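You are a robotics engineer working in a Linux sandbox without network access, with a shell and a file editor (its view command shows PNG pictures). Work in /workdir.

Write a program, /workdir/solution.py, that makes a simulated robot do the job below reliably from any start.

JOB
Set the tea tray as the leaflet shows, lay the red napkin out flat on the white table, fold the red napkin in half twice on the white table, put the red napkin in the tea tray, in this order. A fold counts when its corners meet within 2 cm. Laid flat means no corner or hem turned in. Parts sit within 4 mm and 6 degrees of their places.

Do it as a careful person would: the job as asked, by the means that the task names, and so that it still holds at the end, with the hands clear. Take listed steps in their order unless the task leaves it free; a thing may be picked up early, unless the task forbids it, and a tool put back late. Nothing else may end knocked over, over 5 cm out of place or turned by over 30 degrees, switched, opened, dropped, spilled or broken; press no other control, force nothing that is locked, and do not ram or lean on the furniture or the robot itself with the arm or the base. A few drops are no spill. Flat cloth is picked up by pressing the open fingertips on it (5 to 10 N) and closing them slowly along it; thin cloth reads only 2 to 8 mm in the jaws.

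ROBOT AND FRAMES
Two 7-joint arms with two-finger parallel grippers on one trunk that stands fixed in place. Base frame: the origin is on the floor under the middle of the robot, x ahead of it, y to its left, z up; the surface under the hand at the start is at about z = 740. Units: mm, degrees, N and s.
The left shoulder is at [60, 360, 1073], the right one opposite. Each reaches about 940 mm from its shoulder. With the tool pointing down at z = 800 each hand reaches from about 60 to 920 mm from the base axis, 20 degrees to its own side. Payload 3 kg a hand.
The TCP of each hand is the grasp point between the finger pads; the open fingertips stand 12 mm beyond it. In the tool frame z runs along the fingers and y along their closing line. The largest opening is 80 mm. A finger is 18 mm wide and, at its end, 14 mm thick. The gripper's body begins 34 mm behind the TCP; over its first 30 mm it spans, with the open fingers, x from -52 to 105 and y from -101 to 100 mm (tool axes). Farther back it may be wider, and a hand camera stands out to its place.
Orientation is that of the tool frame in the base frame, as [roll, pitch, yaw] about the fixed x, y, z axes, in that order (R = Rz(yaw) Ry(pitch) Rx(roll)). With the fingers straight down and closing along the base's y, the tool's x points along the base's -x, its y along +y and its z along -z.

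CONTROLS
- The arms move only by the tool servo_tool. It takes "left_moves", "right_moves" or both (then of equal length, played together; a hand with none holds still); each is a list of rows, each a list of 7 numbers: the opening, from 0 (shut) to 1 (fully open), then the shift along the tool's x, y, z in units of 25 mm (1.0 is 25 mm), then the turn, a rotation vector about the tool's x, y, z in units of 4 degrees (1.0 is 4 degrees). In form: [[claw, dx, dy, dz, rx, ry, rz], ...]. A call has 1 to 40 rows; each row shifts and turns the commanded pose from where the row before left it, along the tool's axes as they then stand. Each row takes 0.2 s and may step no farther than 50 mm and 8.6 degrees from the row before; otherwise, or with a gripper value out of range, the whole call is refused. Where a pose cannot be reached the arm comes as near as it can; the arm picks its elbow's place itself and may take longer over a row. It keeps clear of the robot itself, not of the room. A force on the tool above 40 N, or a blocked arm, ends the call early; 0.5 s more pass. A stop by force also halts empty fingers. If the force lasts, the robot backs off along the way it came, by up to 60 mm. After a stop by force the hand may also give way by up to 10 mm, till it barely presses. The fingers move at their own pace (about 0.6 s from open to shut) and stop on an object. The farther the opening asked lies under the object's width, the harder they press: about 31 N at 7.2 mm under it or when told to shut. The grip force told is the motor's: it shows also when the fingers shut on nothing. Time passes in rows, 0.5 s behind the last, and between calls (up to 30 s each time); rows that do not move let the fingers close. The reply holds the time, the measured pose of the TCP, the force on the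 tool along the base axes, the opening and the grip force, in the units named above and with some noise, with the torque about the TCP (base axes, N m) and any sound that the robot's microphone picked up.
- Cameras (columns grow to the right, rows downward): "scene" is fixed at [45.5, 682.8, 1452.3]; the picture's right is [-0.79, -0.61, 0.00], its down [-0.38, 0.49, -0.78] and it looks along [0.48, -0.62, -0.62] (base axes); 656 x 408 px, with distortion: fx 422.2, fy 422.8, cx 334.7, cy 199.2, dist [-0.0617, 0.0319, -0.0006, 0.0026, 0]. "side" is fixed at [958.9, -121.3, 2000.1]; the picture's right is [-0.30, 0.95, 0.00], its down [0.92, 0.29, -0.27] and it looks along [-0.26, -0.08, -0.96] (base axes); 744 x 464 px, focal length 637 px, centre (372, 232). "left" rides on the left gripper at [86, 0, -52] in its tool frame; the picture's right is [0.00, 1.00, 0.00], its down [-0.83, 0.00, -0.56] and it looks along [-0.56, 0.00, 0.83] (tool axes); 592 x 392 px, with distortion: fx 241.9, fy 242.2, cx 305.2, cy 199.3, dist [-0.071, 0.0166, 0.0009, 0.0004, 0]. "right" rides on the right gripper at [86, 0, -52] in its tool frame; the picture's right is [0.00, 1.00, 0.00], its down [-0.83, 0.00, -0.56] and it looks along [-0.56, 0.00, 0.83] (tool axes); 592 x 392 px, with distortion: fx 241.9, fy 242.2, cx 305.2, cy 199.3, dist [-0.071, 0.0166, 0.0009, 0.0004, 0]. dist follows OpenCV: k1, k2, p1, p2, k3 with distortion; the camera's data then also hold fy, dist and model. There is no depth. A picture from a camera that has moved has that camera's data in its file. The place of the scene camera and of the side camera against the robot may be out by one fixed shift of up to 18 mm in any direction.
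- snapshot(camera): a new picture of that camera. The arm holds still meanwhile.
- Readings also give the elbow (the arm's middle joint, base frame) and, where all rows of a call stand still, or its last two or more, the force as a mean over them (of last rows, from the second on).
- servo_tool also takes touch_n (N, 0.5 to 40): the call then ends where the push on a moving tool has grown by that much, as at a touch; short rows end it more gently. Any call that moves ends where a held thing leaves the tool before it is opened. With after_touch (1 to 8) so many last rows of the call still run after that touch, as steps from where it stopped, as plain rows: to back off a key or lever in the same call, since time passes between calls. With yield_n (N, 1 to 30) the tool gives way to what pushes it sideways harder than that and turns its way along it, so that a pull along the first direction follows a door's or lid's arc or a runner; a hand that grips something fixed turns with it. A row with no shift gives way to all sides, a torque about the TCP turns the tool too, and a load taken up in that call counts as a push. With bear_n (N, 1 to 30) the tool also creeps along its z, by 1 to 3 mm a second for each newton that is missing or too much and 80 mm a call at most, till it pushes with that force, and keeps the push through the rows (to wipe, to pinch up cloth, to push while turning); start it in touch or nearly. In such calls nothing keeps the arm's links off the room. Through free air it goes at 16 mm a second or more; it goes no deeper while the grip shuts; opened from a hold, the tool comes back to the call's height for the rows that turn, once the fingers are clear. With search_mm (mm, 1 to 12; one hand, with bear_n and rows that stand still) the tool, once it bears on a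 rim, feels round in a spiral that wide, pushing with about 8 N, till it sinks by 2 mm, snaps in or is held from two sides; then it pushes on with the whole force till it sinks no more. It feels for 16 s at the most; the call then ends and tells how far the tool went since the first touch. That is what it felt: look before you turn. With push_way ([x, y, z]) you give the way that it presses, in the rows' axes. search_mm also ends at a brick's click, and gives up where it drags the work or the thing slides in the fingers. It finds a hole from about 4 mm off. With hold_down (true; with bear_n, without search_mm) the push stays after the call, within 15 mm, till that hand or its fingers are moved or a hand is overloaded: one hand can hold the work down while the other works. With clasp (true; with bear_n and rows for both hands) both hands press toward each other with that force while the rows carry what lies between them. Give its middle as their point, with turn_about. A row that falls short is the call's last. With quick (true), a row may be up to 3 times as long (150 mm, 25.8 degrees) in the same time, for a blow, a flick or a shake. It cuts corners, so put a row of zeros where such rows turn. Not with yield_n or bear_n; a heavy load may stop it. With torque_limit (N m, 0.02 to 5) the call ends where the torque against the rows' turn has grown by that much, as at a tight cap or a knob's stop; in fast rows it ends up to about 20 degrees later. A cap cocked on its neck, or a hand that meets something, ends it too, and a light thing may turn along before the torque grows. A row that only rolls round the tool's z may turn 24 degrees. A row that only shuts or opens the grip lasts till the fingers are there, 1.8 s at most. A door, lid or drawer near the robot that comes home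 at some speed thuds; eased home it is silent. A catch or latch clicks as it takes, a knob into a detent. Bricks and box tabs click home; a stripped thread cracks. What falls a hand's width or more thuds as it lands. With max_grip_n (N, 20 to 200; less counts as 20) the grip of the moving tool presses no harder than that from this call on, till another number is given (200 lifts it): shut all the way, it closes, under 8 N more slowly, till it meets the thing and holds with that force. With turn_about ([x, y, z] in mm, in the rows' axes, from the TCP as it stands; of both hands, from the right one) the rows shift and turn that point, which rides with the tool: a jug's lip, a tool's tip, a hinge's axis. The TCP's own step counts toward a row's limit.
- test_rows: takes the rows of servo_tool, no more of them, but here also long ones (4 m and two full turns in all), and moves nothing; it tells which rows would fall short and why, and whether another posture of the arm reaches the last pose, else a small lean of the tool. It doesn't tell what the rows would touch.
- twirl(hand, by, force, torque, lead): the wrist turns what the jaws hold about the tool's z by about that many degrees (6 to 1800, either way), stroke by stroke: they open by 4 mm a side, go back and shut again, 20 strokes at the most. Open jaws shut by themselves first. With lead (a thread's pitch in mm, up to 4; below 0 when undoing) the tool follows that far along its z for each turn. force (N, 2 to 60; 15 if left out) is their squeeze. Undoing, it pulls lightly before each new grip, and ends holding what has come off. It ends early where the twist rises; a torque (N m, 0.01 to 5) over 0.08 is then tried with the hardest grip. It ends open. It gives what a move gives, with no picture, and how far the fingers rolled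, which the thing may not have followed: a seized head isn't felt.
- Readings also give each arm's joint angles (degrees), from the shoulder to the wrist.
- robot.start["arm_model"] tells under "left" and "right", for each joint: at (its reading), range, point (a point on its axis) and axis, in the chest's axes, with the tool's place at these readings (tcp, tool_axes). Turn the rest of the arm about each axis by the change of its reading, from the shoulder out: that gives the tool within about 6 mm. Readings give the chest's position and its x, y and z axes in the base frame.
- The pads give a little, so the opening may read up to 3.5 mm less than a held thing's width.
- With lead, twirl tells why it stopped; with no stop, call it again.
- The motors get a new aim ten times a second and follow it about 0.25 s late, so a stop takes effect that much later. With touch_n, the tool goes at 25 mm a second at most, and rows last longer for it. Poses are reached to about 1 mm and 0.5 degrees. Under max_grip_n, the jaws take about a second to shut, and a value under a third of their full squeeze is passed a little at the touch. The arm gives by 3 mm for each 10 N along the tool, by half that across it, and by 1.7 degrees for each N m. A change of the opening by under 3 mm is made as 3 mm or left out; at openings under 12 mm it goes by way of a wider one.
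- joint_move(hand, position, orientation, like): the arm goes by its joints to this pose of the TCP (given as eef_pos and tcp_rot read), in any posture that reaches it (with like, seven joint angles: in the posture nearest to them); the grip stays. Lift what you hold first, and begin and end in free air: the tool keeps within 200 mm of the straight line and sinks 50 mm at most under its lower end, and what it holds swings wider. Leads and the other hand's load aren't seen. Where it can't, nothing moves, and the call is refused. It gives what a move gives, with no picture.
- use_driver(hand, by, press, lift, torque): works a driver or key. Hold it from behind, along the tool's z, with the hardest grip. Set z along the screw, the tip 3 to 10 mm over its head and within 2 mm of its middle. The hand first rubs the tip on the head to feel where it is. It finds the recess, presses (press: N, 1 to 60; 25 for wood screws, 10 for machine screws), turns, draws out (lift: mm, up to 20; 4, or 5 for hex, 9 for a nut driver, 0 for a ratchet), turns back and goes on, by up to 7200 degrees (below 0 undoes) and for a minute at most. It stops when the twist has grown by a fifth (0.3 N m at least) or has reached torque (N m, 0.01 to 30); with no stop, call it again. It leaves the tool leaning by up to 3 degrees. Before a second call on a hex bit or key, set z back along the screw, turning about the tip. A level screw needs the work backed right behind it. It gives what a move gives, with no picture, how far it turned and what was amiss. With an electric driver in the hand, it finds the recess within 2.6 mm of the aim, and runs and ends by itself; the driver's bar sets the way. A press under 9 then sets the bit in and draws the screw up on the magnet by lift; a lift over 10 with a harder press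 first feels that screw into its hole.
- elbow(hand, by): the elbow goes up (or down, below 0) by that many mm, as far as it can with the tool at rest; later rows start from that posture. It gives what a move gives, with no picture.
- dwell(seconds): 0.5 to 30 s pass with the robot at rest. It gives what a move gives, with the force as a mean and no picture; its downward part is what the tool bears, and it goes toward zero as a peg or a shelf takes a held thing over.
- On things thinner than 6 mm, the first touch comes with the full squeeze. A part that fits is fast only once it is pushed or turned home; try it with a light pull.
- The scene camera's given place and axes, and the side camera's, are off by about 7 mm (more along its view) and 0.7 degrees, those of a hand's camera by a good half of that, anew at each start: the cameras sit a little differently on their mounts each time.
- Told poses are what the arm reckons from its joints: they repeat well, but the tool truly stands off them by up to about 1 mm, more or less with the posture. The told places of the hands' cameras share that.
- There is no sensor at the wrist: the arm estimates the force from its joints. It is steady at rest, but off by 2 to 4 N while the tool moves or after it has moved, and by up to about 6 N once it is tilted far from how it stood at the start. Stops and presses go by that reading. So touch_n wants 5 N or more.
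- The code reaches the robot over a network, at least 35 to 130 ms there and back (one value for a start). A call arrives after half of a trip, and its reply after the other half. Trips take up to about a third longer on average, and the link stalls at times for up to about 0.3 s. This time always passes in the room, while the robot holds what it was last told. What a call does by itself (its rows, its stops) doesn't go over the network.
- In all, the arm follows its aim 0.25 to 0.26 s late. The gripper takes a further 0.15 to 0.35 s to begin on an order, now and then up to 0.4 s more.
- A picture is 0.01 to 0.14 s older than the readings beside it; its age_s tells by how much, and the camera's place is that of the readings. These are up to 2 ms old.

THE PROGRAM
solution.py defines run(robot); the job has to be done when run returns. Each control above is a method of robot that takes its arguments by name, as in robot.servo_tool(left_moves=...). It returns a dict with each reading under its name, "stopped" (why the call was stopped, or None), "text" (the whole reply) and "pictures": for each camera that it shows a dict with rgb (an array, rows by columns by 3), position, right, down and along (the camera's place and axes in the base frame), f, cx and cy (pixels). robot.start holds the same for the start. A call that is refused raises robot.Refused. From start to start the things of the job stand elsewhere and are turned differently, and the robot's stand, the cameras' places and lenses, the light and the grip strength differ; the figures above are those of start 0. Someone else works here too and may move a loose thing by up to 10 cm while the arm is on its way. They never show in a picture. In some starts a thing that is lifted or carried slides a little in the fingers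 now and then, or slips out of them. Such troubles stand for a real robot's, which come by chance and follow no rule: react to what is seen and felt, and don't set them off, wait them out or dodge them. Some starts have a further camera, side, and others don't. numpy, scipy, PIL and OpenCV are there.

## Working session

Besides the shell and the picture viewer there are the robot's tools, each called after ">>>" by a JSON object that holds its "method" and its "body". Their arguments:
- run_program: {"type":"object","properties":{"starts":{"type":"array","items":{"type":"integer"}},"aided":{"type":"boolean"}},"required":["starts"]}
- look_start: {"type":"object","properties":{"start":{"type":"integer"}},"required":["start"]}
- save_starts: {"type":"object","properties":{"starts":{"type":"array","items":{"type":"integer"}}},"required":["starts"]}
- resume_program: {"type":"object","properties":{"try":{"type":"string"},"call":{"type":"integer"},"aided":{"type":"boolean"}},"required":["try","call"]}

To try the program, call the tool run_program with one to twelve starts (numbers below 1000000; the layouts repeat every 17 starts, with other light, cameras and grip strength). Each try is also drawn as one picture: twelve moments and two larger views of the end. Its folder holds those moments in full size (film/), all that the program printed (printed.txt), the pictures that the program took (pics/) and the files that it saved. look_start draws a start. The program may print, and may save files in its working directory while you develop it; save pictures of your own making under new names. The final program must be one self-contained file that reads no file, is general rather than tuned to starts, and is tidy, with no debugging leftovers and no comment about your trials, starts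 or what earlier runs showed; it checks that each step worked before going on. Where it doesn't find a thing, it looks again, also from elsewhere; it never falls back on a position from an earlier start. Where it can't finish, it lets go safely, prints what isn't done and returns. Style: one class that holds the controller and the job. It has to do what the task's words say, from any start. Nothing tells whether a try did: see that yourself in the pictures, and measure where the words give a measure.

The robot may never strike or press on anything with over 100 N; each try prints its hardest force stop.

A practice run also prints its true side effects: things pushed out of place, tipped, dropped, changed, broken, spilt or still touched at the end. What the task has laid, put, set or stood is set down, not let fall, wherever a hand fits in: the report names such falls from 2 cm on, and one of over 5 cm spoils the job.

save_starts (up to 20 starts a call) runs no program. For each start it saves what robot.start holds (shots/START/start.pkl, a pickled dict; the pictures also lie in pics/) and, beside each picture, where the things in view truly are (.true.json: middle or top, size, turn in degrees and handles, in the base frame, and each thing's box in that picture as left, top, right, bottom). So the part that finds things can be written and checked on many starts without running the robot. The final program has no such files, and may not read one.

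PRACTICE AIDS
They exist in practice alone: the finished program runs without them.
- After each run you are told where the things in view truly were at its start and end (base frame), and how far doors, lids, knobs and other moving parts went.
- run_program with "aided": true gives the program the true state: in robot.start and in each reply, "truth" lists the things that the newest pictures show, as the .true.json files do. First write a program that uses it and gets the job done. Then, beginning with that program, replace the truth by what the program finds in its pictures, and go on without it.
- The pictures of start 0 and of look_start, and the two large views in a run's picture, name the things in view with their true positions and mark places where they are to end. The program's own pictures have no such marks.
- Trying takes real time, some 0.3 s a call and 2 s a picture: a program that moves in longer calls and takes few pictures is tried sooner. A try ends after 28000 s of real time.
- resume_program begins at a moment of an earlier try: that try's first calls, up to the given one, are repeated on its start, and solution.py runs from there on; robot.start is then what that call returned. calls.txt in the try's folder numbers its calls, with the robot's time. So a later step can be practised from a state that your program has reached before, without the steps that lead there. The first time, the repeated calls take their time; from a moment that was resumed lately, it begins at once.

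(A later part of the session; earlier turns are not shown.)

>>> {"method": "run_program", "body": {"starts": [700,701,702,703,704,705,706,707,708,709,710,711], "aided": true}}

```text
start 700: the program ran to its end; ended at 535 s after 265 calls; force stops 0; side effects: none; picture: runs/128_start700/film.png
truly, at the start (base frame, mm): tea glass middle [481.0, -27.0, 784.0], turned -146.0 degrees; tea infuser middle [570.0, -508.0, 776.0], turned 27.0 degrees; sugar pot middle [539.0, -332.0, 768.0], turned 103.0 degrees; sugar pot lid middle [539.0, -120.0, 756.0], turned -78.0 degrees; milk jug middle [511.0, -244.0, 774.0], turned 112.0 degrees; red napkin middle [669.0, 195.0, 744.0], its own corners [[701.0, 156.0, 741.0], [819.0, 341.0, 741.0], [630.0, 172.0, 741.0], [514.0, 59.0, 741.0]], 71% lying open; white table top [775.0, -167.0, 740.0], turned 90.0 degrees; tea tray top [725.0, -212.0, 747.0], turned -90.0 degrees; tea tray middle [725.0, -260.0, 750.0], turned -90.0 degrees
truly, at the end (base frame, mm): tea glass middle [810.0, -389.0, 791.0], turned -155.0 degrees; tea infuser middle [810.0, -389.0, 811.0], turned 29.0 degrees; sugar pot middle [725.0, -389.0, 775.0], turned 44.0 degrees; sugar pot lid middle [725.0, -389.0, 811.0], turned -18.0 degrees; milk jug middle [638.0, -390.0, 781.0], turned 112.0 degrees; red napkin middle [710.0, -201.0, 749.0], its own corners [[647.0, -115.0, 748.0], [645.0, -117.0, 749.0], [645.0, -126.0, 755.0], [652.0, -124.0, 748.0]], 27% lying open; white table top [775.0, -167.0, 740.0], turned 90.0 degrees; tea tray top [725.0, -212.0, 747.0], turned -90.0 degrees; pizza box right lid wing middle [540.0, 609.0, 741.0], turned to 0.0 degrees (shut 90.0, open 0.0); pizza box right back ear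 middle [531.0, 740.0, 741.0], turned to 0.0 degrees (shut 90.0, open 0.0); pizza box right side middle [530.0, 872.0, 741.0], turned to 0.0 degrees (shut 90.0, open 0.0); pizza box lid middle [658.0, 613.0, 741.0], turned to 0.0 degrees (shut 90.0, open 0.0); pizza box back wall middle [658.0, 740.0, 741.0], turned to -0.0 degrees (shut 90.0, open 0.0); pizza box lid flap middle [658.0, 490.0, 741.0], turned to 0.0 degrees (shut 90.0, open 0.0)
truly, parts that move: pizza box right lid wing turns from 90 (shut) to 0 (open) degrees: 0 at the start, 0 to 0 on the way, 0 at the end; pizza box right back ear turns from 90 (shut) to 0 (open) degrees: 0 at the start, 0 to 0 on the way, 0 at the end; pizza box right side turns from 90 (shut) to 0 (open) degrees: 0 at the start, 0 to 0 on the way, 0 at the end; pizza box lid turns from 90 (shut) to 0 (open) degrees: 0 at the start, 0 to 0 on the way, 0 at the end; pizza box back wall turns from 90 (shut) to 0 (open) degrees: -0 at the start, -0 to -0 on the way, -0 at the end; pizza box lid flap turns from 90 (shut) to 0 (open) degrees: 0 at the start, 0 to 0 on the way, 0 at the end; pizza box left lid wing turns from 90 (shut) to 0 (open) degrees: 0 at the start, 0 to 0 on the way, 0 at the end

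start 701: the program ran to its end; ended at 545 s after 264 calls; force stops 0; side effects: none; picture: runs/128_start701/film.png
truly, at the start (base frame, mm): tea glass middle [372.0, -89.0, 784.0], turned 69.0 degrees; tea infuser middle [379.0, -534.0, 776.0], turned -179.0 degrees; sugar pot middle [490.0, -608.0, 768.0], turned -135.0 degrees; sugar pot lid middle [388.0, -200.0, 756.0], turned 163.0 degrees; milk jug middle [329.0, -315.0, 774.0], turned 27.0 degrees; red napkin middle [588.0, 85.0, 744.0], its own corners [[623.0, 48.0, 741.0], [724.0, 243.0, 741.0], [551.0, 58.0, 741.0], [447.0, -65.0, 741.0]], 70% lying open; white table top [625.0, -217.0, 740.0], turned 90.0 degrees; tea tray top [575.0, -262.0, 747.0], turned -90.0 degrees; tea tray middle [575.0, -310.0, 750.0], turned -90.0 degrees; leaflet middle [846.0, -321.0, 873.0], turned -89.0 degrees
truly, at the end (base frame, mm): tea glass middle [661.0, -439.0, 791.0], turned 69.0 degrees; tea infuser middle [662.0, -438.0, 811.0], turned -180.0 degrees; sugar pot middle [577.0, -440.0, 775.0], turned -135.0 degrees; sugar pot lid middle [576.0, -440.0, 811.0], turned -122.0 degrees; milk jug middle [490.0, -439.0, 781.0], turned 28.0 degrees; red napkin middle [559.0, -252.0, 750.0], its own corners [[496.0, -167.0, 748.0], [494.0, -167.0, 749.0], [495.0, -175.0, 755.0], [499.0, -174.0, 748.0]], 27% lying open; white table top [625.0, -217.0, 740.0], turned 90.0 degrees; tea tray top [575.0, -262.0, 747.0], turned -90.0 degrees; pizza box right back ear middle [381.0, 690.0, 741.0], turned to 0.0 degrees (shut 90.0, open 0.0); pizza box right lid wing middle [390.0, 559.0, 741.0], turned to 0.0 degrees (shut 90.0, open 0.0); pizza box back wall middle [508.0, 690.0, 741.0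], turned to -0.0 degrees (shut 90.0, open 0.0); pizza box lid middle [508.0, 563.0, 741.0], turned to 0.0 degrees (shut 90.0, open 0.0); pizza box middle [508.0, 822.0, 741.0], turned -180.0 degrees; tea tray middle [575.0, -310.0, 750.0], turned -90.0 degrees; pizza box lid flap middle [508.0, 440.0, 741.0], turned to 0.0 degrees (shut 90.0, open 0.0); pizza box left back ear middle [635.0, 690.0, 741.0], turned to 0.0 degrees (shut 90.0, open 0.0)
truly, parts that move: pizza box right back ear turns from 90 (shut) to 0 (open) degrees: 0 at the start, 0 to 0 on the way, 0 at the end; pizza box right lid wing turns from 90 (shut) to 0 (open) degrees: 0 at the start, 0 to 0 on the way, 0 at the end; pizza box back wall turns from 90 (shut) to 0 (open) degrees: -0 at the start, -0 to -0 on the way, -0 at the end; pizza box lid turns from 90 (shut) to 0 (open) degrees: 0 at the start, 0 to 0 on the way, 0 at the end; pizza box lid flap turns from 90 (shut) to 0 (open) degrees: 0 at the start, 0 to 0 on the way, 0 at the end; pizza box left back ear turns from 90 (shut) to 0 (open) degrees: 0 at the start, 0 to 0 on the way, 0 at the end; pizza box left lid wing turns from 90 (shut) to 0 (open) degrees: 0 at the start, 0 to 0 on the way, 0 at the end

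start 702: the program ran to its end; ended at 543 s after 256 calls; force stops 0; side effects: none; picture: runs/128_start702/film.png
truly, at the start (base frame, mm): tea glass middle [466.0, -47.0, 784.0], turned -137.0 degrees; tea infuser middle [492.0, -501.0, 776.0], turned -153.0 degrees; sugar pot middle [471.0, -364.0, 768.0], turned -169.0 degrees; sugar pot lid middle [452.0, -154.0, 756.0], turned -41.0 degrees; milk jug middle [461.0, -252.0, 774.0], turned 153.0 degrees; red napkin middle [624.0, 192.0, 744.0], its own corners [[663.0, 162.0, 741.0], [733.0, 370.0, 741.0], [591.0, 160.0, 741.0], [507.0, 21.0, 741.0]], 71% lying open; white table top [725.0, -167.0, 740.0], turned 90.0 degrees; tea tray top [675.0, -212.0, 747.0], turned -90.0 degrees; tea tray middle [675.0, -260.0, 750.0], turned -90.0 degrees; leaflet middle [948.0, -350.0, 873.0], turned -90.0 degrees
truly, at the end (base frame, mm): tea glass middle [762.0, -389.0, 791.0], turned -137.0 degrees; tea infuser middle [761.0, -389.0, 811.0], turned -152.0 degrees; sugar pot middle [674.0, -390.0, 775.0], turned 147.0 degrees; sugar pot lid middle [673.0, -390.0, 811.0], turned 35.0 degrees; milk jug middle [590.0, -390.0, 781.0], turned 153.0 degrees; red napkin middle [665.0, -203.0, 750.0], its own corners [[599.0, -122.0, 749.0], [599.0, -121.0, 750.0], [600.0, -130.0, 756.0], [600.0, -126.0, 748.0]], 27% lying open; white table top [725.0, -167.0, 740.0], turned 90.0 degrees; tea tray top [675.0, -212.0, 747.0], turned -90.0 degrees; pizza box right lid wing middle [490.0, 609.0, 741.0], turned to 0.0 degrees (shut 90.0, open 0.0); pizza box lid middle [608.0, 613.0, 741.0], turned to 0.0 degrees (shut 90.0, open 0.0); pizza box back wall middle [608.0, 740.0, 741.0], turned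 to -0.0 degrees (shut 90.0, open 0.0); pizza box lid flap middle [608.0, 490.0, 741.0], turned to 0.0 degrees (shut 90.0, open 0.0)
truly, parts that move: pizza box right lid wing turns from 90 (shut) to 0 (open) degrees: 0 at the start, 0 to 0 on the way, 0 at the end; pizza box lid turns from 90 (shut) to 0 (open) degrees: 0 at the start, 0 to 0 on the way, 0 at the end; pizza box lid flap turns from 90 (shut) to 0 (open) degrees: 0 at the start, 0 to 0 on the way, 0 at the end; pizza box right back ear turns from 90 (shut) to 0 (open) degrees: 0 at the start, 0 to 0 on the way, 0 at the end; pizza box right side turns from 90 (shut) to 0 (open) degrees: 0 at the start, 0 to 0 on the way, 0 at the end; pizza box left lid wing turns from 90 (shut) to 0 (open) degrees: 0 at the start, 0 to 0 on the way, 0 at the end; pizza box back wall turns from 90 (shut) to 0 (open) degrees: -0 at the start, -0 to -0 on the way, -0 at the end

start 703: the program ran to its end; ended at 241 s after 142 calls; force stops 3, the hardest at 45 N; side effects: none; picture: runs/128_start703/film.png
truly, at the start (base frame, mm): tea glass middle [416.0, 10.0, 784.0], turned 124.0 degrees; tea infuser middle [437.0, -465.0, 776.0], turned 53.0 degrees; sugar pot middle [416.0, -356.0, 768.0], turned 29.0 degrees; sugar pot lid middle [424.0, -104.0, 756.0], turned 105.0 degrees; milk jug middle [437.0, -193.0, 774.0], turned 101.0 degrees; red napkin middle [546.0, 213.0, 744.0], its own corners [[584.0, 180.0, 741.0], [671.0, 381.0, 741.0], [512.0, 184.0, 741.0], [416.0, 53.0, 741.0]], 70% lying open; white table top [675.0, -117.0, 740.0], turned 90.0 degrees; tea tray top [625.0, -162.0, 747.0], turned -90.0 degrees; tea tray middle [625.0, -210.0, 750.0], turned -90.0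 degrees; leaflet middle [891.0, -251.0, 873.0], turned -87.0 degrees; pizza box lid flap middle [558.0, 540.0, 741.0], turned to 0.0 degrees (shut 90.0, open 0.0)
truly, at the end (base frame, mm): tea glass middle [701.0, -286.0, 791.0], turned 124.0 degrees; tea infuser middle [701.0, -286.0, 811.0], turned 53.0 degrees; sugar pot middle [616.0, -285.0, 775.0], turned 32.0 degrees; sugar pot lid middle [614.0, -361.0, 765.0], turned 167.0 degrees; milk jug middle [437.0, -193.0, 774.0], turned 101.0 degrees; red napkin middle [546.0, 213.0, 744.0], its own corners [[584.0, 180.0, 741.0], [671.0, 381.0, 741.0], [512.0, 184.0, 741.0], [416.0, 53.0, 741.0]], 70% lying open; white table top [675.0, -117.0, 740.0], turned 90.0 degrees; tea tray top [616.0, -108.0, 747.0], turned -90.0 degrees; pizza box right lid wing middle [441.0, 659.0, 741.0], turned to 0.0 degrees (shut 90.0, open 0.0); pizza box lid middle [558.0, 662.0, 741.0], turned to 0.0 degrees (shut 90.0, open 0.0); pizza box lid flap middle [558.0, 540.0, 741.0], turned to 0.0 degrees (shut 90.0, open 0.0); pizza box left lid wing middle [675.0, 659.0, 741.0], turned to 0.0 degrees (shut 90.0, open 0.0)
truly, parts that move: pizza box lid flap turns from 90 (shut) to 0 (open) degrees: 0 at the start, 0 to 0 on the way, 0 at the end; pizza box right lid wing turns from 90 (shut) to 0 (open) degrees: 0 at the start, 0 to 0 on the way, 0 at the end; pizza box lid turns from 90 (shut) to 0 (open) degrees: 0 at the start, 0 to 0 on the way, 0 at the end; pizza box left lid wing turns from 90 (shut) to 0 (open) degrees: 0 at the start, 0 to 0 on the way, 0 at the end

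start 704: the program ran to its end; ended at 483 s after 249 calls; force stops 0; side effects: none; picture: runs/128_start704/film.png
truly, at the start (base frame, mm): tea glass middle [322.0, 116.0, 784.0], turned -125.0 degrees; tea infuser middle [422.0, -413.0, 776.0], turned 170.0 degrees; sugar pot middle [342.0, -216.0, 768.0], turned 89.0 degrees; sugar pot lid middle [290.0, 19.0, 756.0], turned -133.0 degrees; milk jug middle [325.0, -80.0, 774.0], turned 97.0 degrees; red napkin middle [442.0, 328.0, 744.0], its own corners [[479.0, 292.0, 741.0], [579.0, 487.0, 741.0], [405.0, 302.0, 741.0], [301.0, 179.0, 741.0]], 70% lying open; white table top [575.0, -17.0, 740.0], turned 90.0 degrees; tea tray top [525.0, -62.0, 747.0], turned -90.0 degrees; leaflet middle [782.0, -232.0, 873.0], turned -88.0 degrees; tea tray middle [525.0, -110.0, 750.0], turned -90.0 degrees
truly, at the end (base frame, mm): tea glass middle [611.0, -238.0, 791.0], turned -125.0 degrees; tea infuser middle [611.0, -238.0, 811.0], turned 170.0 degrees; sugar pot middle [525.0, -239.0, 775.0], turned -1.0 degrees; sugar pot lid middle [525.0, -239.0, 811.0], turned -88.0 degrees; milk jug middle [439.0, -239.0, 781.0], turned 98.0 degrees; red napkin middle [510.0, -48.0, 749.0], its own corners [[440.0, 36.0, 749.0], [443.0, 33.0, 750.0], [444.0, 23.0, 751.0], [449.0, 29.0, 748.0]], 27% lying open; white table top [575.0, -17.0, 740.0], turned 90.0 degrees; tea tray top [525.0, -62.0, 747.0], turned -90.0 degrees; pizza box lid flap middle [458.0, 640.0, 741.0], turned to 0.0 degrees (shut 90.0, open 0.0); pizza box right lid wing middle [340.0, 759.0, 741.0], turned to 0.0 degrees (shut 90.0, open 0.0); pizza box lid middle [458.0, 763.0, 741.0], turned to 0.0 degrees (shut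 90.0, open 0.0); pizza box left lid wing middle [575.0, 759.0, 741.0], turned to 0.0 degrees (shut 90.0, open 0.0); pizza box back wall middle [458.0, 890.0, 741.0], turned to -0.0 degrees (shut 90.0, open 0.0); pizza box left back ear middle [585.0, 890.0, 741.0], turned to 0.0 degrees (shut 90.0, open 0.0)
truly, parts that move: pizza box lid flap turns from 90 (shut) to 0 (open) degrees: 0 at the start, 0 to 0 on the way, 0 at the end; pizza box right lid wing turns from 90 (shut) to 0 (open) degrees: 0 at the start, 0 to 0 on the way, 0 at the end; pizza box lid turns from 90 (shut) to 0 (open) degrees: 0 at the start, 0 to 0 on the way, 0 at the end; pizza box left lid wing turns from 90 (shut) to 0 (open) degrees: 0 at the start, 0 to 0 on the way, 0 at the end; pizza box back wall turns from 90 (shut) to 0 (open) degrees: -0 at the start, -0 to -0 on the way, -0 at the end; pizza box left back ear turns from 90 (shut) to 0 (open) degrees: 0 at the start, 0 to 0 on the way, 0 at the end; pizza box right back ear turns from 90 (shut) to 0 (open) degrees: 0 at the start, 0 to 0 on the way, 0 at the end

start 705: the program ran to its end; ended at 529 s after 265 calls; force stops 0; side effects: none; picture: runs/128_start705/film.png
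truly, at the start (base frame, mm): tea glass middle [434.0, -35.0, 784.0], turned 114.0 degrees; tea infuser middle [467.0, -451.0, 776.0], turned 146.0 degrees; sugar pot middle [435.0, -319.0, 768.0], turned 94.0 degrees; sugar pot lid middle [401.0, -123.0, 756.0], turned 78.0 degrees; milk jug middle [443.0, -208.0, 774.0], turned -90.0 degrees; red napkin middle [637.0, 171.0, 744.0], its own corners [[671.0, 133.0, 741.0], [777.0, 326.0, 741.0], [600.0, 146.0, 741.0], [492.0, 25.0, 741.0]], 70% lying open; white table top [675.0, -117.0, 740.0], turned 90.0 degrees; tea tray top [625.0, -162.0, 747.0], turned -90.0 degrees; tea tray middle [625.0, -210.0, 750.0], turned -90.0 degrees; leaflet middle [892.0, -188.0, 873.0], turned -89.0 degrees; pizza box lid flap middle [558.0, 540.0, 741.0], turned to 0.0 degrees (shut 90.0, open 0.0)
truly, at the end (base frame, mm): tea glass middle [713.0, -339.0, 791.0], turned 114.0 degrees; tea infuser middle [714.0, -338.0, 811.0], turned 146.0 degrees; sugar pot middle [626.0, -339.0, 775.0], turned 65.0 degrees; sugar pot lid middle [626.0, -338.0, 811.0], turned 124.0 degrees; milk jug middle [538.0, -339.0, 781.0], turned -90.0 degrees; red napkin middle [612.0, -153.0, 750.0], its own corners [[549.0, -67.0, 748.0], [545.0, -71.0, 749.0], [545.0, -79.0, 757.0], [553.0, -72.0, 748.0]], 26% lying open; white table top [675.0, -117.0, 740.0], turned 90.0 degrees; tea tray top [625.0, -162.0, 747.0], turned -90.0 degrees; pizza box right lid wing middle [440.0, 659.0, 741.0], turned to 0.0 degrees (shut 90.0, open 0.0); pizza box right back ear middle [431.0, 790.0, 741.0], turned to 0.0 degrees (shut 90.0, open 0.0); pizza box lid middle [558.0, 663.0, 741.0], turned to 0.0 degrees (shut 90.0, open 0.0); pizza box lid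 flap middle [558.0, 540.0, 741.0], turned to 0.0 degrees (shut 90.0, open 0.0); pizza box back wall middle [558.0, 790.0, 741.0], turned to -0.0 degrees (shut 90.0, open 0.0); pizza box left lid wing middle [675.0, 659.0, 741.0], turned to 0.0 degrees (shut 90.0, open 0.0); pizza box right side middle [430.0, 922.0, 741.0], turned to 0.0 degrees (shut 90.0, open 0.0)
truly, parts that move: pizza box lid flap turns from 90 (shut) to 0 (open) degrees: 0 at the start, 0 to 0 on the way, 0 at the end; pizza box right lid wing turns from 90 (shut) to 0 (open) degrees: 0 at the start, 0 to 0 on the way, 0 at the end; pizza box right back ear turns from 90 (shut) to 0 (open) degrees: 0 at the start, 0 to 0 on the way, 0 at the end; pizza box lid turns from 90 (shut) to 0 (open) degrees: 0 at the start, 0 to 0 on the way, 0 at the end; pizza box back wall turns from 90 (shut) to 0 (open) degrees: -0 at the start, -0 to -0 on the way, -0 at the end; pizza box right side turns from 90 (shut) to 0 (open) degrees: 0 at the start, 0 to 0 on the way, 0 at the end; pizza box left lid wing turns from 90 (shut) to 0 (open) degrees: 0 at the start, 0 to 0 on the way, 0 at the end

start 706: the program ran to its end; ended at 529 s after 265 calls; force stops 0; side effects: none; picture: runs/128_start706/film.png
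truly, at the start (base frame, mm): tea glass middle [511.0, -114.0, 784.0], turned -93.0 degrees; tea infuser middle [504.0, -400.0, 776.0], turned 177.0 degrees; sugar pot middle [654.0, -578.0, 768.0], turned -51.0 degrees; sugar pot lid middle [539.0, -194.0, 756.0], turned 80.0 degrees; milk jug middle [540.0, -300.0, 774.0], turned 167.0 degrees; red napkin middle [666.0, 147.0, 744.0], its own corners [[705.0, 116.0, 741.0], [780.0, 322.0, 741.0], [633.0, 117.0, 741.0], [545.0, -21.0, 741.0]], 70% lying open; white table top [775.0, -217.0, 740.0], turned 90.0 degrees; tea tray top [725.0, -262.0, 747.0], turned -90.0 degrees; tea tray middle [725.0, -310.0, 750.0], turned -90.0 degrees
truly, at the end (base frame, mm): tea glass middle [813.0, -438.0, 791.0], turned -93.0 degrees; tea infuser middle [812.0, -438.0, 811.0], turned 178.0 degrees; sugar pot middle [725.0, -440.0, 775.0], turned -51.0 degrees; sugar pot lid middle [725.0, -439.0, 811.0], turned 142.0 degrees; milk jug middle [638.0, -440.0, 781.0], turned 167.0 degrees; red napkin middle [711.0, -252.0, 750.0], its own corners [[651.0, -167.0, 748.0], [646.0, -168.0, 749.0], [648.0, -176.0, 756.0], [656.0, -175.0, 748.0]], 27% lying open; white table top [775.0, -217.0, 740.0], turned 90.0 degrees; tea tray top [725.0, -262.0, 747.0], turned -90.0 degrees; pizza box right lid wing middle [540.0, 559.0, 741.0], turned to 0.0 degrees (shut 90.0, open 0.0); pizza box back wall middle [658.0, 690.0, 741.0], turned to -0.0 degrees (shut 90.0, open 0.0); pizza box lid middle [658.0, 563.0, 741.0], turned to 0.0 degrees (shut 90.0, open 0.0)
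truly, parts that move: pizza box right lid wing turns from 90 (shut) to 0 (open) degrees: 0 at the start, 0 to 0 on the way, 0 at the end; pizza box back wall turns from 90 (shut) to 0 (open) degrees: -0 at the start, -0 to -0 on the way, -0 at the end; pizza box lid turns from 90 (shut) to 0 (open) degrees: 0 at the start, 0 to 0 on the way, 0 at the end; pizza box lid flap turns from 90 (shut) to 0 (open) degrees: 0 at the start, 0 to 0 on the way, 0 at the end; pizza box left lid wing turns from 90 (shut) to 0 (open) degrees: 0 at the start, 0 to 0 on the way, 0 at the end; pizza box right back ear turns from 90 (shut) to 0 (open) degrees: 0 at the start, 0 to 0 on the way, 0 at the end

start 707: the program ran to its end; ended at 754 s after 358 calls; force stops 0; side effects: none; picture: runs/128_start707/film.png
truly, at the start (base frame, mm): tea glass middle [419.0, 82.0, 784.0], turned -104.0 degrees; tea infuser middle [539.0, -453.0, 776.0], turned 56.0 degrees; sugar pot middle [481.0, -341.0, 768.0], turned 2.0 degrees; sugar pot lid middle [477.0, -37.0, 756.0], turned 53.0 degrees; milk jug middle [488.0, -256.0, 774.0], turned -174.0 degrees; red napkin middle [611.0, 226.0, 744.0], its own corners [[643.0, 189.0, 741.0], [757.0, 375.0, 741.0], [572.0, 202.0, 741.0], [460.0, 85.0, 741.0]], 72% lying open; white table top [725.0, -117.0, 740.0], turned 90.0 degrees; tea tray top [675.0, -162.0, 747.0], turned -90.0 degrees; tea tray middle [675.0, -210.0, 750.0], turned -90.0 degrees
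truly, at the end (base frame, mm): tea glass middle [760.0, -339.0, 791.0], turned -104.0 degrees; tea infuser middle [761.0, -339.0, 811.0], turned -99.0 degrees; sugar pot middle [674.0, -339.0, 775.0], turned -3.0 degrees; sugar pot lid middle [673.0, -339.0, 811.0], turned 54.0 degrees; milk jug middle [589.0, -339.0, 781.0], turned -177.0 degrees; red napkin middle [663.0, -149.0, 749.0], its own corners [[594.0, -67.0, 749.0], [594.0, -70.0, 750.0], [596.0, -75.0, 751.0], [598.0, -74.0, 748.0]], 27% lying open; white table top [725.0, -117.0, 740.0], turned 90.0 degrees; tea tray top [675.0, -162.0, 747.0], turned -90.0 degrees; pizza box right lid wing middle [490.0, 659.0, 741.0], turned to 0.0 degrees (shut 90.0, open 0.0); pizza box lid middle [608.0, 663.0, 741.0], turned to 0.0 degrees (shut 90.0, open 0.0); pizza box lid flap middle [608.0, 540.0, 741.0], turned to 0.0 degrees (shut 90.0, open 0.0)
truly, parts that move: pizza box right lid wing turns from 90 (shut) to 0 (open) degrees: 0 at the start, 0 to 0 on the way, 0 at the end; pizza box lid turns from 90 (shut) to 0 (open) degrees: 0 at the start, 0 to 0 on the way, 0 at the end; pizza box lid flap turns from 90 (shut) to 0 (open) degrees: 0 at the start, 0 to 0 on the way, 0 at the end; pizza box back wall turns from 90 (shut) to 0 (open) degrees: -0 at the start, -0 to -0 on the way, -0 at the end; pizza box right back ear turns from 90 (shut) to 0 (open) degrees: 0 at the start, 0 to 0 on the way, 0 at the end; pizza box right side turns from 90 (shut) to 0 (open) degrees: 0 at the start, 0 to 0 on the way, 0 at the end; pizza box left lid wing turns from 90 (shut) to 0 (open) degrees: 0 at the start, 0 to 0 on the way, 0 at the end; pizza box left back ear turns from 90 (shut) to 0 (open) degrees: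 0 at the start, 0 to 0 on the way, 0 at the end

start 708: the program ran to its end; ended at 529 s after 258 calls; force stops 0; side effects: none; picture: runs/128_start708/film.png
truly, at the start (base frame, mm): tea glass middle [480.0, 73.0, 784.0], turned 149.0 degrees; tea infuser middle [482.0, -365.0, 776.0], turned 76.0 degrees; sugar pot middle [462.0, -239.0, 768.0], turned 86.0 degrees; sugar pot lid middle [483.0, -22.0, 756.0], turned 60.0 degrees; milk jug middle [468.0, -133.0, 774.0], turned -178.0 degrees; red napkin middle [622.0, 289.0, 744.0], its own corners [[662.0, 258.0, 741.0], [736.0, 464.0, 741.0], [589.0, 257.0, 741.0], [503.0, 120.0, 741.0]], 71% lying open; white table top [725.0, -67.0, 740.0], turned 90.0 degrees; tea tray top [675.0, -112.0, 747.0], turned -90.0 degrees; tea tray middle [675.0, -160.0, 750.0], turned -90.0 degrees; leaflet middle [934.0, -174.0, 873.0], turned -87.0 degrees
truly, at the end (base frame, mm): tea glass middle [760.0, -290.0, 791.0], turned 149.0 degrees; tea infuser middle [759.0, -289.0, 811.0], turned 77.0 degrees; sugar pot middle [675.0, -289.0, 775.0], turned 56.0 degrees; sugar pot lid middle [674.0, -288.0, 811.0], turned 150.0 degrees; milk jug middle [589.0, -289.0, 781.0], turned -178.0 degrees; red napkin middle [664.0, -101.0, 750.0], its own corners [[593.0, -22.0, 748.0], [594.0, -20.0, 749.0], [597.0, -29.0, 753.0], [596.0, -29.0, 748.0]], 27% lying open; white table top [725.0, -67.0, 740.0], turned 90.0 degrees; tea tray top [675.0, -112.0, 747.0], turned -90.0 degrees; pizza box right lid wing middle [490.0, 709.0, 741.0], turned to 0.0 degrees (shut 90.0, open 0.0); pizza box lid flap middle [608.0, 590.0, 741.0], turned to 0.0 degrees (shut 90.0, open 0.0); pizza box lid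 middle [608.0, 713.0, 741.0], turned to 0.0 degrees (shut 90.0, open 0.0)
truly, parts that move: pizza box right lid wing turns from 90 (shut) to 0 (open) degrees: 0 at the start, 0 to 0 on the way, 0 at the end; pizza box lid flap turns from 90 (shut) to 0 (open) degrees: 0 at the start, 0 to 0 on the way, 0 at the end; pizza box lid turns from 90 (shut) to 0 (open) degrees: 0 at the start, 0 to 0 on the way, 0 at the end; pizza box back wall turns from 90 (shut) to 0 (open) degrees: -0 at the start, -0 to -0 on the way, -0 at the end; pizza box left lid wing turns from 90 (shut) to 0 (open) degrees: 0 at the start, 0 to 0 on the way, 0 at the end

start 709: the program ran to its end; ended at 525 s after 252 calls; force stops 0; side effects: none; picture: runs/128_start709/film.png
truly, at the start (base frame, mm): tea glass middle [501.0, -24.0, 784.0], turned 87.0 degrees; tea infuser middle [470.0, -502.0, 776.0], turned -30.0 degrees; sugar pot middle [419.0, -335.0, 768.0], turned 45.0 degrees; sugar pot lid middle [414.0, -101.0, 756.0], turned 109.0 degrees; milk jug middle [423.0, -228.0, 774.0], turned 96.0 degrees; red napkin middle [651.0, 157.0, 744.0], its own corners [[678.0, 114.0, 741.0], [816.0, 285.0, 741.0], [609.0, 138.0, 741.0], [481.0, 39.0, 741.0]], 70% lying open; white table top [675.0, -167.0, 740.0], turned 90.0 degrees; tea tray top [625.0, -212.0, 747.0], turned -90.0 degrees; tea tray middle [625.0, -260.0, 750.0], turned -90.0 degrees; leaflet middle [874.0, -157.0, 873.0], turned -90.0 degrees
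truly, at the end (base frame, mm): tea glass middle [714.0, -390.0, 791.0], turned 87.0 degrees; tea infuser middle [715.0, -390.0, 811.0], turned -30.0 degrees; sugar pot middle [626.0, -390.0, 775.0], turned 14.0 degrees; sugar pot lid middle [626.0, -390.0, 811.0], turned 153.0 degrees; milk jug middle [539.0, -390.0, 781.0], turned 96.0 degrees; red napkin middle [617.0, -193.0, 749.0], its own corners [[540.0, -116.0, 748.0], [547.0, -115.0, 749.0], [551.0, -125.0, 755.0], [545.0, -124.0, 748.0]], 27% lying open; white table top [675.0, -167.0, 740.0], turned 90.0 degrees; tea tray top [625.0, -212.0, 747.0], turned -90.0 degrees; pizza box right lid wing middle [441.0, 609.0, 741.0], turned to 0.0 degrees (shut 90.0, open 0.0); pizza box lid middle [558.0, 612.0, 741.0], turned to 0.0 degrees (shut 90.0, open 0.0); pizza box back wall middle [558.0, 739.0, 741.0], turned to -0.0 degrees (shut 90.0, open 0.0); pizza box lid flap middle [558.0, 490.0, 741.0], turned to 0.0 degrees (shut 90.0, open 0.0); pizza box middle [558.0, 872.0, 741.0], turned 180.0 degrees; pizza box left lid wing middle [675.0, 609.0, 741.0], turned to 0.0 degrees (shut 90.0, open 0.0); tea tray middle [625.0, -260.0, 750.0], turned -90.0 degrees; pizza box left back ear middle [685.0, 740.0, 741.0], turned to 0.0 degrees (shut 90.0, open 0.0)
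truly, parts that move: pizza box lid turns from 90 (shut) to 0 (open) degrees: 0 at the start, 0 to 0 on the way, 0 at the end; pizza box lid flap turns from 90 (shut) to 0 (open) degrees: 0 at the start, 0 to 0 on the way, 0 at the end; pizza box left lid wing turns from 90 (shut) to 0 (open) degrees: 0 at the start, 0 to 0 on the way, 0 at the end; pizza box back wall turns from 90 (shut) to 0 (open) degrees: -0 at the start, -0 to -0 on the way, -0 at the end; pizza box left back ear turns from 90 (shut) to 0 (open) degrees: 0 at the start, 0 to 0 on the way, 0 at the end; pizza box right lid wing turns from 90 (shut) to 0 (open) degrees: 0 at the start, 0 to 0 on the way, 0 at the end

start 710: the program ran to its end; ended at 623 s after 294 calls; force stops 0; side effects: none; picture: runs/128_start710/film.png
truly, at the start (base frame, mm): tea glass middle [483.0, 22.0, 784.0], turned 166.0 degrees; tea infuser middle [519.0, -437.0, 776.0], turned -164.0 degrees; sugar pot middle [536.0, -322.0, 768.0], turned 90.0 degrees; sugar pot lid middle [519.0, -148.0, 756.0], turned 93.0 degrees; milk jug middle [498.0, -230.0, 774.0], turned 91.0 degrees; red napkin middle [716.0, 169.0, 744.0], its own corners [[741.0, 126.0, 741.0], [888.0, 288.0, 741.0], [674.0, 153.0, 741.0], [541.0, 59.0, 741.0]], 71% lying open; white table top [775.0, -167.0, 740.0], turned 90.0 degrees; tea tray top [725.0, -212.0, 747.0], turned -90.0 degrees; tea tray middle [725.0, -260.0, 750.0], turned -90.0 degrees; pizza box lid flap middle [658.0, 490.0, 741.0], turned to 0.0 degrees (shut 90.0, open 0.0)
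truly, at the end (base frame, mm): tea glass middle [813.0, -390.0, 791.0], turned 165.0 degrees; tea infuser middle [813.0, -390.0, 811.0], turned -164.0 degrees; sugar pot middle [725.0, -390.0, 775.0], turned 29.0 degrees; sugar pot lid middle [725.0, -389.0, 811.0], turned -163.0 degrees; milk jug middle [640.0, -390.0, 781.0], turned 91.0 degrees; red napkin middle [713.0, -201.0, 750.0], its own corners [[646.0, -116.0, 748.0], [648.0, -118.0, 750.0], [650.0, -127.0, 756.0], [650.0, -122.0, 748.0]], 26% lying open; white table top [775.0, -167.0, 740.0], turned 90.0 degrees; tea tray top [725.0, -212.0, 747.0], turned -90.0 degrees; pizza box right lid wing middle [541.0, 609.0, 741.0], turned to 0.0 degrees (shut 90.0, open 0.0); pizza box right back ear middle [531.0, 740.0, 741.0], turned to 0.0 degrees (shut 90.0, open 0.0); pizza box lid middle [658.0, 612.0, 741.0], turned to 0.0 degrees (shut 90.0, open 0.0); pizza box back wall middle [658.0, 739.0, 741.0], turned to -0.0 degrees (shut 90.0, open 0.0); pizza box lid flap middle [658.0, 490.0, 741.0], turned to 0.0 degrees (shut 90.0, open 0.0)
truly, parts that move: pizza box lid flap turns from 90 (shut) to 0 (open) degrees: 0 at the start, 0 to 0 on the way, 0 at the end; pizza box right lid wing turns from 90 (shut) to 0 (open) degrees: 0 at the start, 0 to 0 on the way, 0 at the end; pizza box right back ear turns from 90 (shut) to 0 (open) degrees: 0 at the start, 0 to 0 on the way, 0 at the end; pizza box lid turns from 90 (shut) to 0 (open) degrees: 0 at the start, 0 to 0 on the way, 0 at the end; pizza box back wall turns from 90 (shut) to 0 (open) degrees: -0 at the start, -0 to -0 on the way, -0 at the end; pizza box left lid wing turns from 90 (shut) to 0 (open) degrees: 0 at the start, 0 to 0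 on the way, 0 at the end; pizza box left back ear turns from 90 (shut) to 0 (open) degrees: 0 at the start, 0 to 0 on the way, 0 at the end

start 711: the program ran to its end; ended at 535 s after 259 calls; force stops 0; side effects: none; picture: runs/128_start711/film.png
truly, at the start (base frame, mm): tea glass middle [481.0, 67.0, 784.0], turned -71.0 degrees; tea infuser middle [461.0, -375.0, 776.0], turned 50.0 degrees; sugar pot middle [489.0, -244.0, 768.0], turned -4.0 degrees; sugar pot lid middle [465.0, -39.0, 756.0], turned 179.0 degrees; milk jug middle [492.0, -153.0, 774.0], turned -2.0 degrees; red napkin middle [675.0, 262.0, 744.0], its own corners [[701.0, 219.0, 741.0], [841.0, 388.0, 741.0], [633.0, 244.0, 741.0], [504.0, 146.0, 741.0]], 70% lying open; white table top [725.0, -67.0, 740.0], turned 90.0 degrees; tea tray top [675.0, -112.0, 747.0], turned -90.0 degrees; tea tray middle [675.0, -160.0, 750.0], turned -90.0 degrees
truly, at the end (base frame, mm): tea glass middle [763.0, -289.0, 791.0], turned -71.0 degrees; tea infuser middle [763.0, -288.0, 811.0], turned 50.0 degrees; sugar pot middle [675.0, -289.0, 775.0], turned -49.0 degrees; sugar pot lid middle [674.0, -288.0, 811.0], turned -136.0 degrees; milk jug middle [590.0, -290.0, 781.0], turned -1.0 degrees; red napkin middle [660.0, -102.0, 749.0], its own corners [[596.0, -15.0, 749.0], [595.0, -17.0, 749.0], [597.0, -26.0, 754.0], [601.0, -24.0, 748.0]], 27% lying open; white table top [725.0, -67.0, 740.0], turned 90.0 degrees; tea tray top [675.0, -112.0, 747.0], turned -90.0 degrees; pizza box right lid wing middle [491.0, 709.0, 741.0], turned to 0.0 degrees (shut 90.0, open 0.0); pizza box lid flap middle [608.0, 590.0, 741.0], turned to 0.0 degrees (shut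 90.0, open 0.0); pizza box lid middle [608.0, 712.0, 741.0], turned to 0.0 degrees (shut 90.0, open 0.0); pizza box back wall middle [608.0, 839.0, 741.0], turned to -0.0 degrees (shut 90.0, open 0.0)
truly, parts that move: pizza box right lid wing turns from 90 (shut) to 0 (open) degrees: 0 at the start, 0 to 0 on the way, 0 at the end; pizza box lid flap turns from 90 (shut) to 0 (open) degrees: 0 at the start, 0 to 0 on the way, 0 at the end; pizza box lid turns from 90 (shut) to 0 (open) degrees: 0 at the start, 0 to 0 on the way, 0 at the end; pizza box back wall turns from 90 (shut) to 0 (open) degrees: -0 at the start, -0 to -0 on the way, -0 at the end; pizza box right back ear turns from 90 (shut) to 0 (open) degrees: 0 at the start, 0 to 0 on the way, 0 at the end; pizza box left lid wing turns from 90 (shut) to 0 (open) degrees: 0 at the start, 0 to 0 on the way, 0 at the end
```

```bash
cd /workdir && for d in runs/128_*; do echo -n "${d: -3} "; grep -E "^(G|H) " $d/log.txt | tail -7 | tr '\n' ' '; echo; done; grep -nE "^(P|S)|STOP" runs/128_start703/log.txt | cut -c1-210; echo; grep -E "^P" runs/128_start707/log.txt | cut -c1-120
```

```text
700 G ridges 0 G ridges 0 G ridges 0 G ridges 0 H right 3.0   G ridges 0 G ridges 0 
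701 G ridges 0 G ridges 0 G ridges 0 G ridges 0 H right 3.1   G ridges 0 G ridges 0 
702 G ridges 0 G ridges 0 G ridges 0 G ridges 0 H right 2.7   G ridges 0 G ridges 0 
703 
704 G ridges 0 G ridges 0 G ridges 0 G ridges 0 H right 3.1   G ridges 0 G ridges 0 
705 G ridges 0 G ridges 0 G ridges 0 G ridges 0 H right 3.2   G ridges 0 G ridges 0 
706 G ridges 0 G ridges 0 G ridges 0 G ridges 0 H right 3.1   G ridges 0 G ridges 0 
707 G ridges 0 G ridges 0 G ridges 0 G ridges 0 H right 3.3   G ridges 0 G ridges 0 
708 G ridges 0 G ridges 0 G ridges 0 G ridges 0 H right 3.0   G ridges 0 G ridges 0 
709 G ridges 0 G ridges 0 G ridges 0 G ridges 0 H right 3.1   G ridges 0 G ridges 0 
710 G ridges 0 G ridges 0 G ridges 0 G ridges 0 H right 2.9   G ridges 0 G ridges 0 
711 G ridges 0 G ridges 0 G ridges 0 G ridges 0 H right 3.1   G ridges 0 G ridges 0 
19:P hover tea glass [415.0, 11.0, 740.0] err [-1.0, 1.0, 0.0] (0, 0) clear 53
30:  #29 [51] lower/lower right n=12 [711.6, -338.7, 815.9] [-179.9, -0.3, -179.8] F [-0.7, -1.3, -0.7] open 56.4 STOP stopped in row 10 (right hand): the force on the tool changed by as much as was asked; the 
33:P sits tea glass True high 0.9  off [-1.6, 0.6] true [-1.5, 0.0, 0.0] 0
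36:P hover tea infuser [436.7, -464.7, 740.0] err [-0.3, 0.3, 0.0] (0, 0) clear 23
45:  #42 [79] lower/lower right n=23 [710.0, -338.8, 847.7] [180.0, 0.0, -179.6] F [0.5, -0.4, 0.7] open 56.4 STOP stopped in row 22 (right hand): the force on the tool changed by as much as was asked; the comm
48:P sits tea infuser True high 0.7  off [-1.6, 0.6] true [-1.5, 0.0, 0.0] 0
51:P hover sugar pot [416.2, -355.3, 740.0] err [0.2, 0.7, 0.0] (0, -8) clear 40
60:  #55 [104] lower/lower right n=13 [625.0, -339.3, 790.5] [-179.8, 8.0, 179.9] F [0.0, -2.3, 2.4] open 56.4 STOP stopped in row 12 (right hand): the force on the tool changed by as much as was asked; the com
63:P sits sugar pot True high -0.5  off [-0.7, -0.0] true [0.0, 0.0, 0.0] 0
66:P hover sugar pot lid [423.7, -104.8, 740.0] err [-0.3, -0.8, 0.0] (-75, 0) clear 11
75:  #68 [128] lower/lower right n=9 [624.0, -338.8, 822.1] [179.9, -0.1, -179.9] F [-0.1, 0.2, 0.5] open 16.3 STOP stopped in row 8 (right hand): the force on the tool changed by as much as was asked; the comm
82:  #75 [140] lower/lower right n=6 [630.8, -340.0, 829.3] [-179.7, 0.1, -179.9] F [-0.3, -0.4, 0.7] open 16.3 STOP stopped in row 3 (right hand): the force on the tool changed by as much as was asked; the com
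83:P HIGH sugar pot lid 7.3
85:  #77 [142] lower/lower right n=6 [631.8, -338.8, 829.4] [-179.7, 0.0, -179.9] F [0.1, -1.1, -0.3] open 16.3 STOP stopped in row 3 (right hand): the force on the tool changed by as much as was asked; the com
86:P HIGH sugar pot lid 7.4
88:  #79 [145] lower/lower right n=6 [628.0, -339.8, 829.2] [-179.7, 0.1, -179.9] F [0.2, -0.7, -1.3] open 16.3 STOP stopped in row 3 (right hand): the force on the tool changed by as much as was asked; the com
89:P HIGH sugar pot lid 7.2
91:  #81 [148] lower/lower right n=6 [631.1, -336.4, 829.3] [-179.7, 0.0, -179.9] F [0.5, -0.6, 0.9] open 16.3 STOP stopped in row 3 (right hand): the force on the tool changed by as much as was asked; the comm
92:P HIGH sugar pot lid 7.3
94:  #83 [150] lower/lower right n=6 [630.6, -342.1, 829.2] [-179.7, 0.0, -179.9] F [1.3, -0.7, 1.2] open 16.3 STOP stopped in row 3 (right hand): the force on the tool changed by as much as was asked; the comm
95:P HIGH sugar pot lid 7.2
97:  #85 [153] lower/lower right n=6 [629.7, -339.5, 829.2] [-179.7, 0.0, -179.9] F [0.1, -1.0, 0.0] open 16.3 STOP stopped in row 3 (right hand): the force on the tool changed by as much as was asked; the comm
98:P HIGH sugar pot lid 7.2
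102:  #89 [160] take/take right n=8 [631.8, -338.8, 824.9] [179.9, 0.0, -179.9] F [-1.3, -0.4, -0.1] open 40.1 STOP stopped in row 7 (right hand): the force on the tool changed by as much as was asked; the comm
103:P TAKE FAILED sugar pot lid
107:  #93 [166] take/take right n=8 [631.0, -339.4, 825.0] [179.9, 0.0, -179.9] F [0.4, -0.5, 2.2] open 40.1 STOP stopped in row 7 (right hand): the force on the tool changed by as much as was asked; the comman
108:P TAKE FAILED sugar pot lid
111:P sits sugar pot lid False high 0.1 RETAKEN off [-0.7, -0.0] true [1.0, 0.0, -2.0] 10
114:P hover sugar pot lid [630.7, -338.9, 796.0] err [4.7, 0.1, 2.0] (0, 0) clear 8
118:  #101 [177] lift/set_part right n=4 [634.2, -339.8, 822.4] [-179.9, 0.5, 179.6] F [-1.2, -0.9, 5.4] open 16.0 STOP stopped in row 4 (right hand): the force on the tool passed its limit at 45 N (the reading
119:  #102 [178] carry/carry right n=2 [636.5, -340.1, 822.2] [-179.9, 0.5, 179.6] F [-2.2, -0.6, 6.6] open 16.0 STOP stopped in row 2 (right hand): the force on the tool passed its limit at 45 N (the readings 
120:  #103 [180] carry/carry right n=8 [629.2, -294.0, 822.6] [-179.7, 0.9, 179.6] F [1.1, -2.6, 8.0] open 15.6 STOP stopped in row 5 (right hand): the force on the tool passed its limit at 42 N (the readings a
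123:  #106 [185] lower/lower right n=9 [630.8, -339.1, 822.1] [-179.8, 0.3, -179.8] F [0.0, -1.0, 0.9] open 15.6 STOP stopped in row 8 (right hand): the force on the tool changed by as much as was asked; the co
126:P sits sugar pot lid False high 0.1  off [-0.7, -0.0] true [-2.0, -76.0, -65.0] 36
129:P SEARCH sugar pot lid
136:P SEARCH sugar pot lid
143:P SEARCH sugar pot lid
162:S FAILED the sugar pot lid cannot be found

P hover tea glass [418.0, 82.4, 740.0] err [-1.0, 0.4, 0.0] (0, 0) clear 68
P sits tea glass True high 0.5  off [-1.0, 0.1] true [-1.5, 0.0, 0.0] 0
P hover tea infuser [538.5, -453.3, 740.0] err [-0.5, -0.3, 0.0] (0, 0) clear 44
P SEARCH tea infuser
P hover tea infuser [645.0, -116.0, 747.0] err [-1.0, 0.0, 0.0] (-30, 0) clear 60
P CARRY FAILED tea infuser
P SEARCH tea infuser
P hover tea infuser [676.6, -161.5, 747.0] err [-1.4, 0.5, 0.0] (0, 0) clear 57
P sits tea infuser True high -1.2  off [-1.0, 0.1] true [-0.5, 0.0, 0.0] 0
P hover sugar pot [482.1, -434.9, 740.0] err [-0.9, 1.1, 0.0] (0, -8) clear 49
P sits sugar pot True high 0.0  off [-1.0, -0.1] true [-1.0, 0.0, 0.0] 0
P hover sugar pot lid [476.8, -37.2, 740.0] err [-0.2, -0.2, 0.0] (0, 0) clear 44
P sits sugar pot lid True high -0.1  off [-1.0, -0.1] true [-2.0, 0.0, -1.0] 0
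P hover milk jug [487.0, -255.6, 740.0] err [-1.0, 0.4, 0.0] (0, 0) clear 48
P HIGH milk jug 7.2
P HIGH milk jug 7.1
P HIGH milk jug 6.7
P HIGH milk jug 7.2
P HIGH milk jug 6.6
P HIGH milk jug 6.5
P sits milk jug True high 6.5 RETAKEN off [-0.4, 0.2] true [0.5, 0.0, 0.0] 0
```

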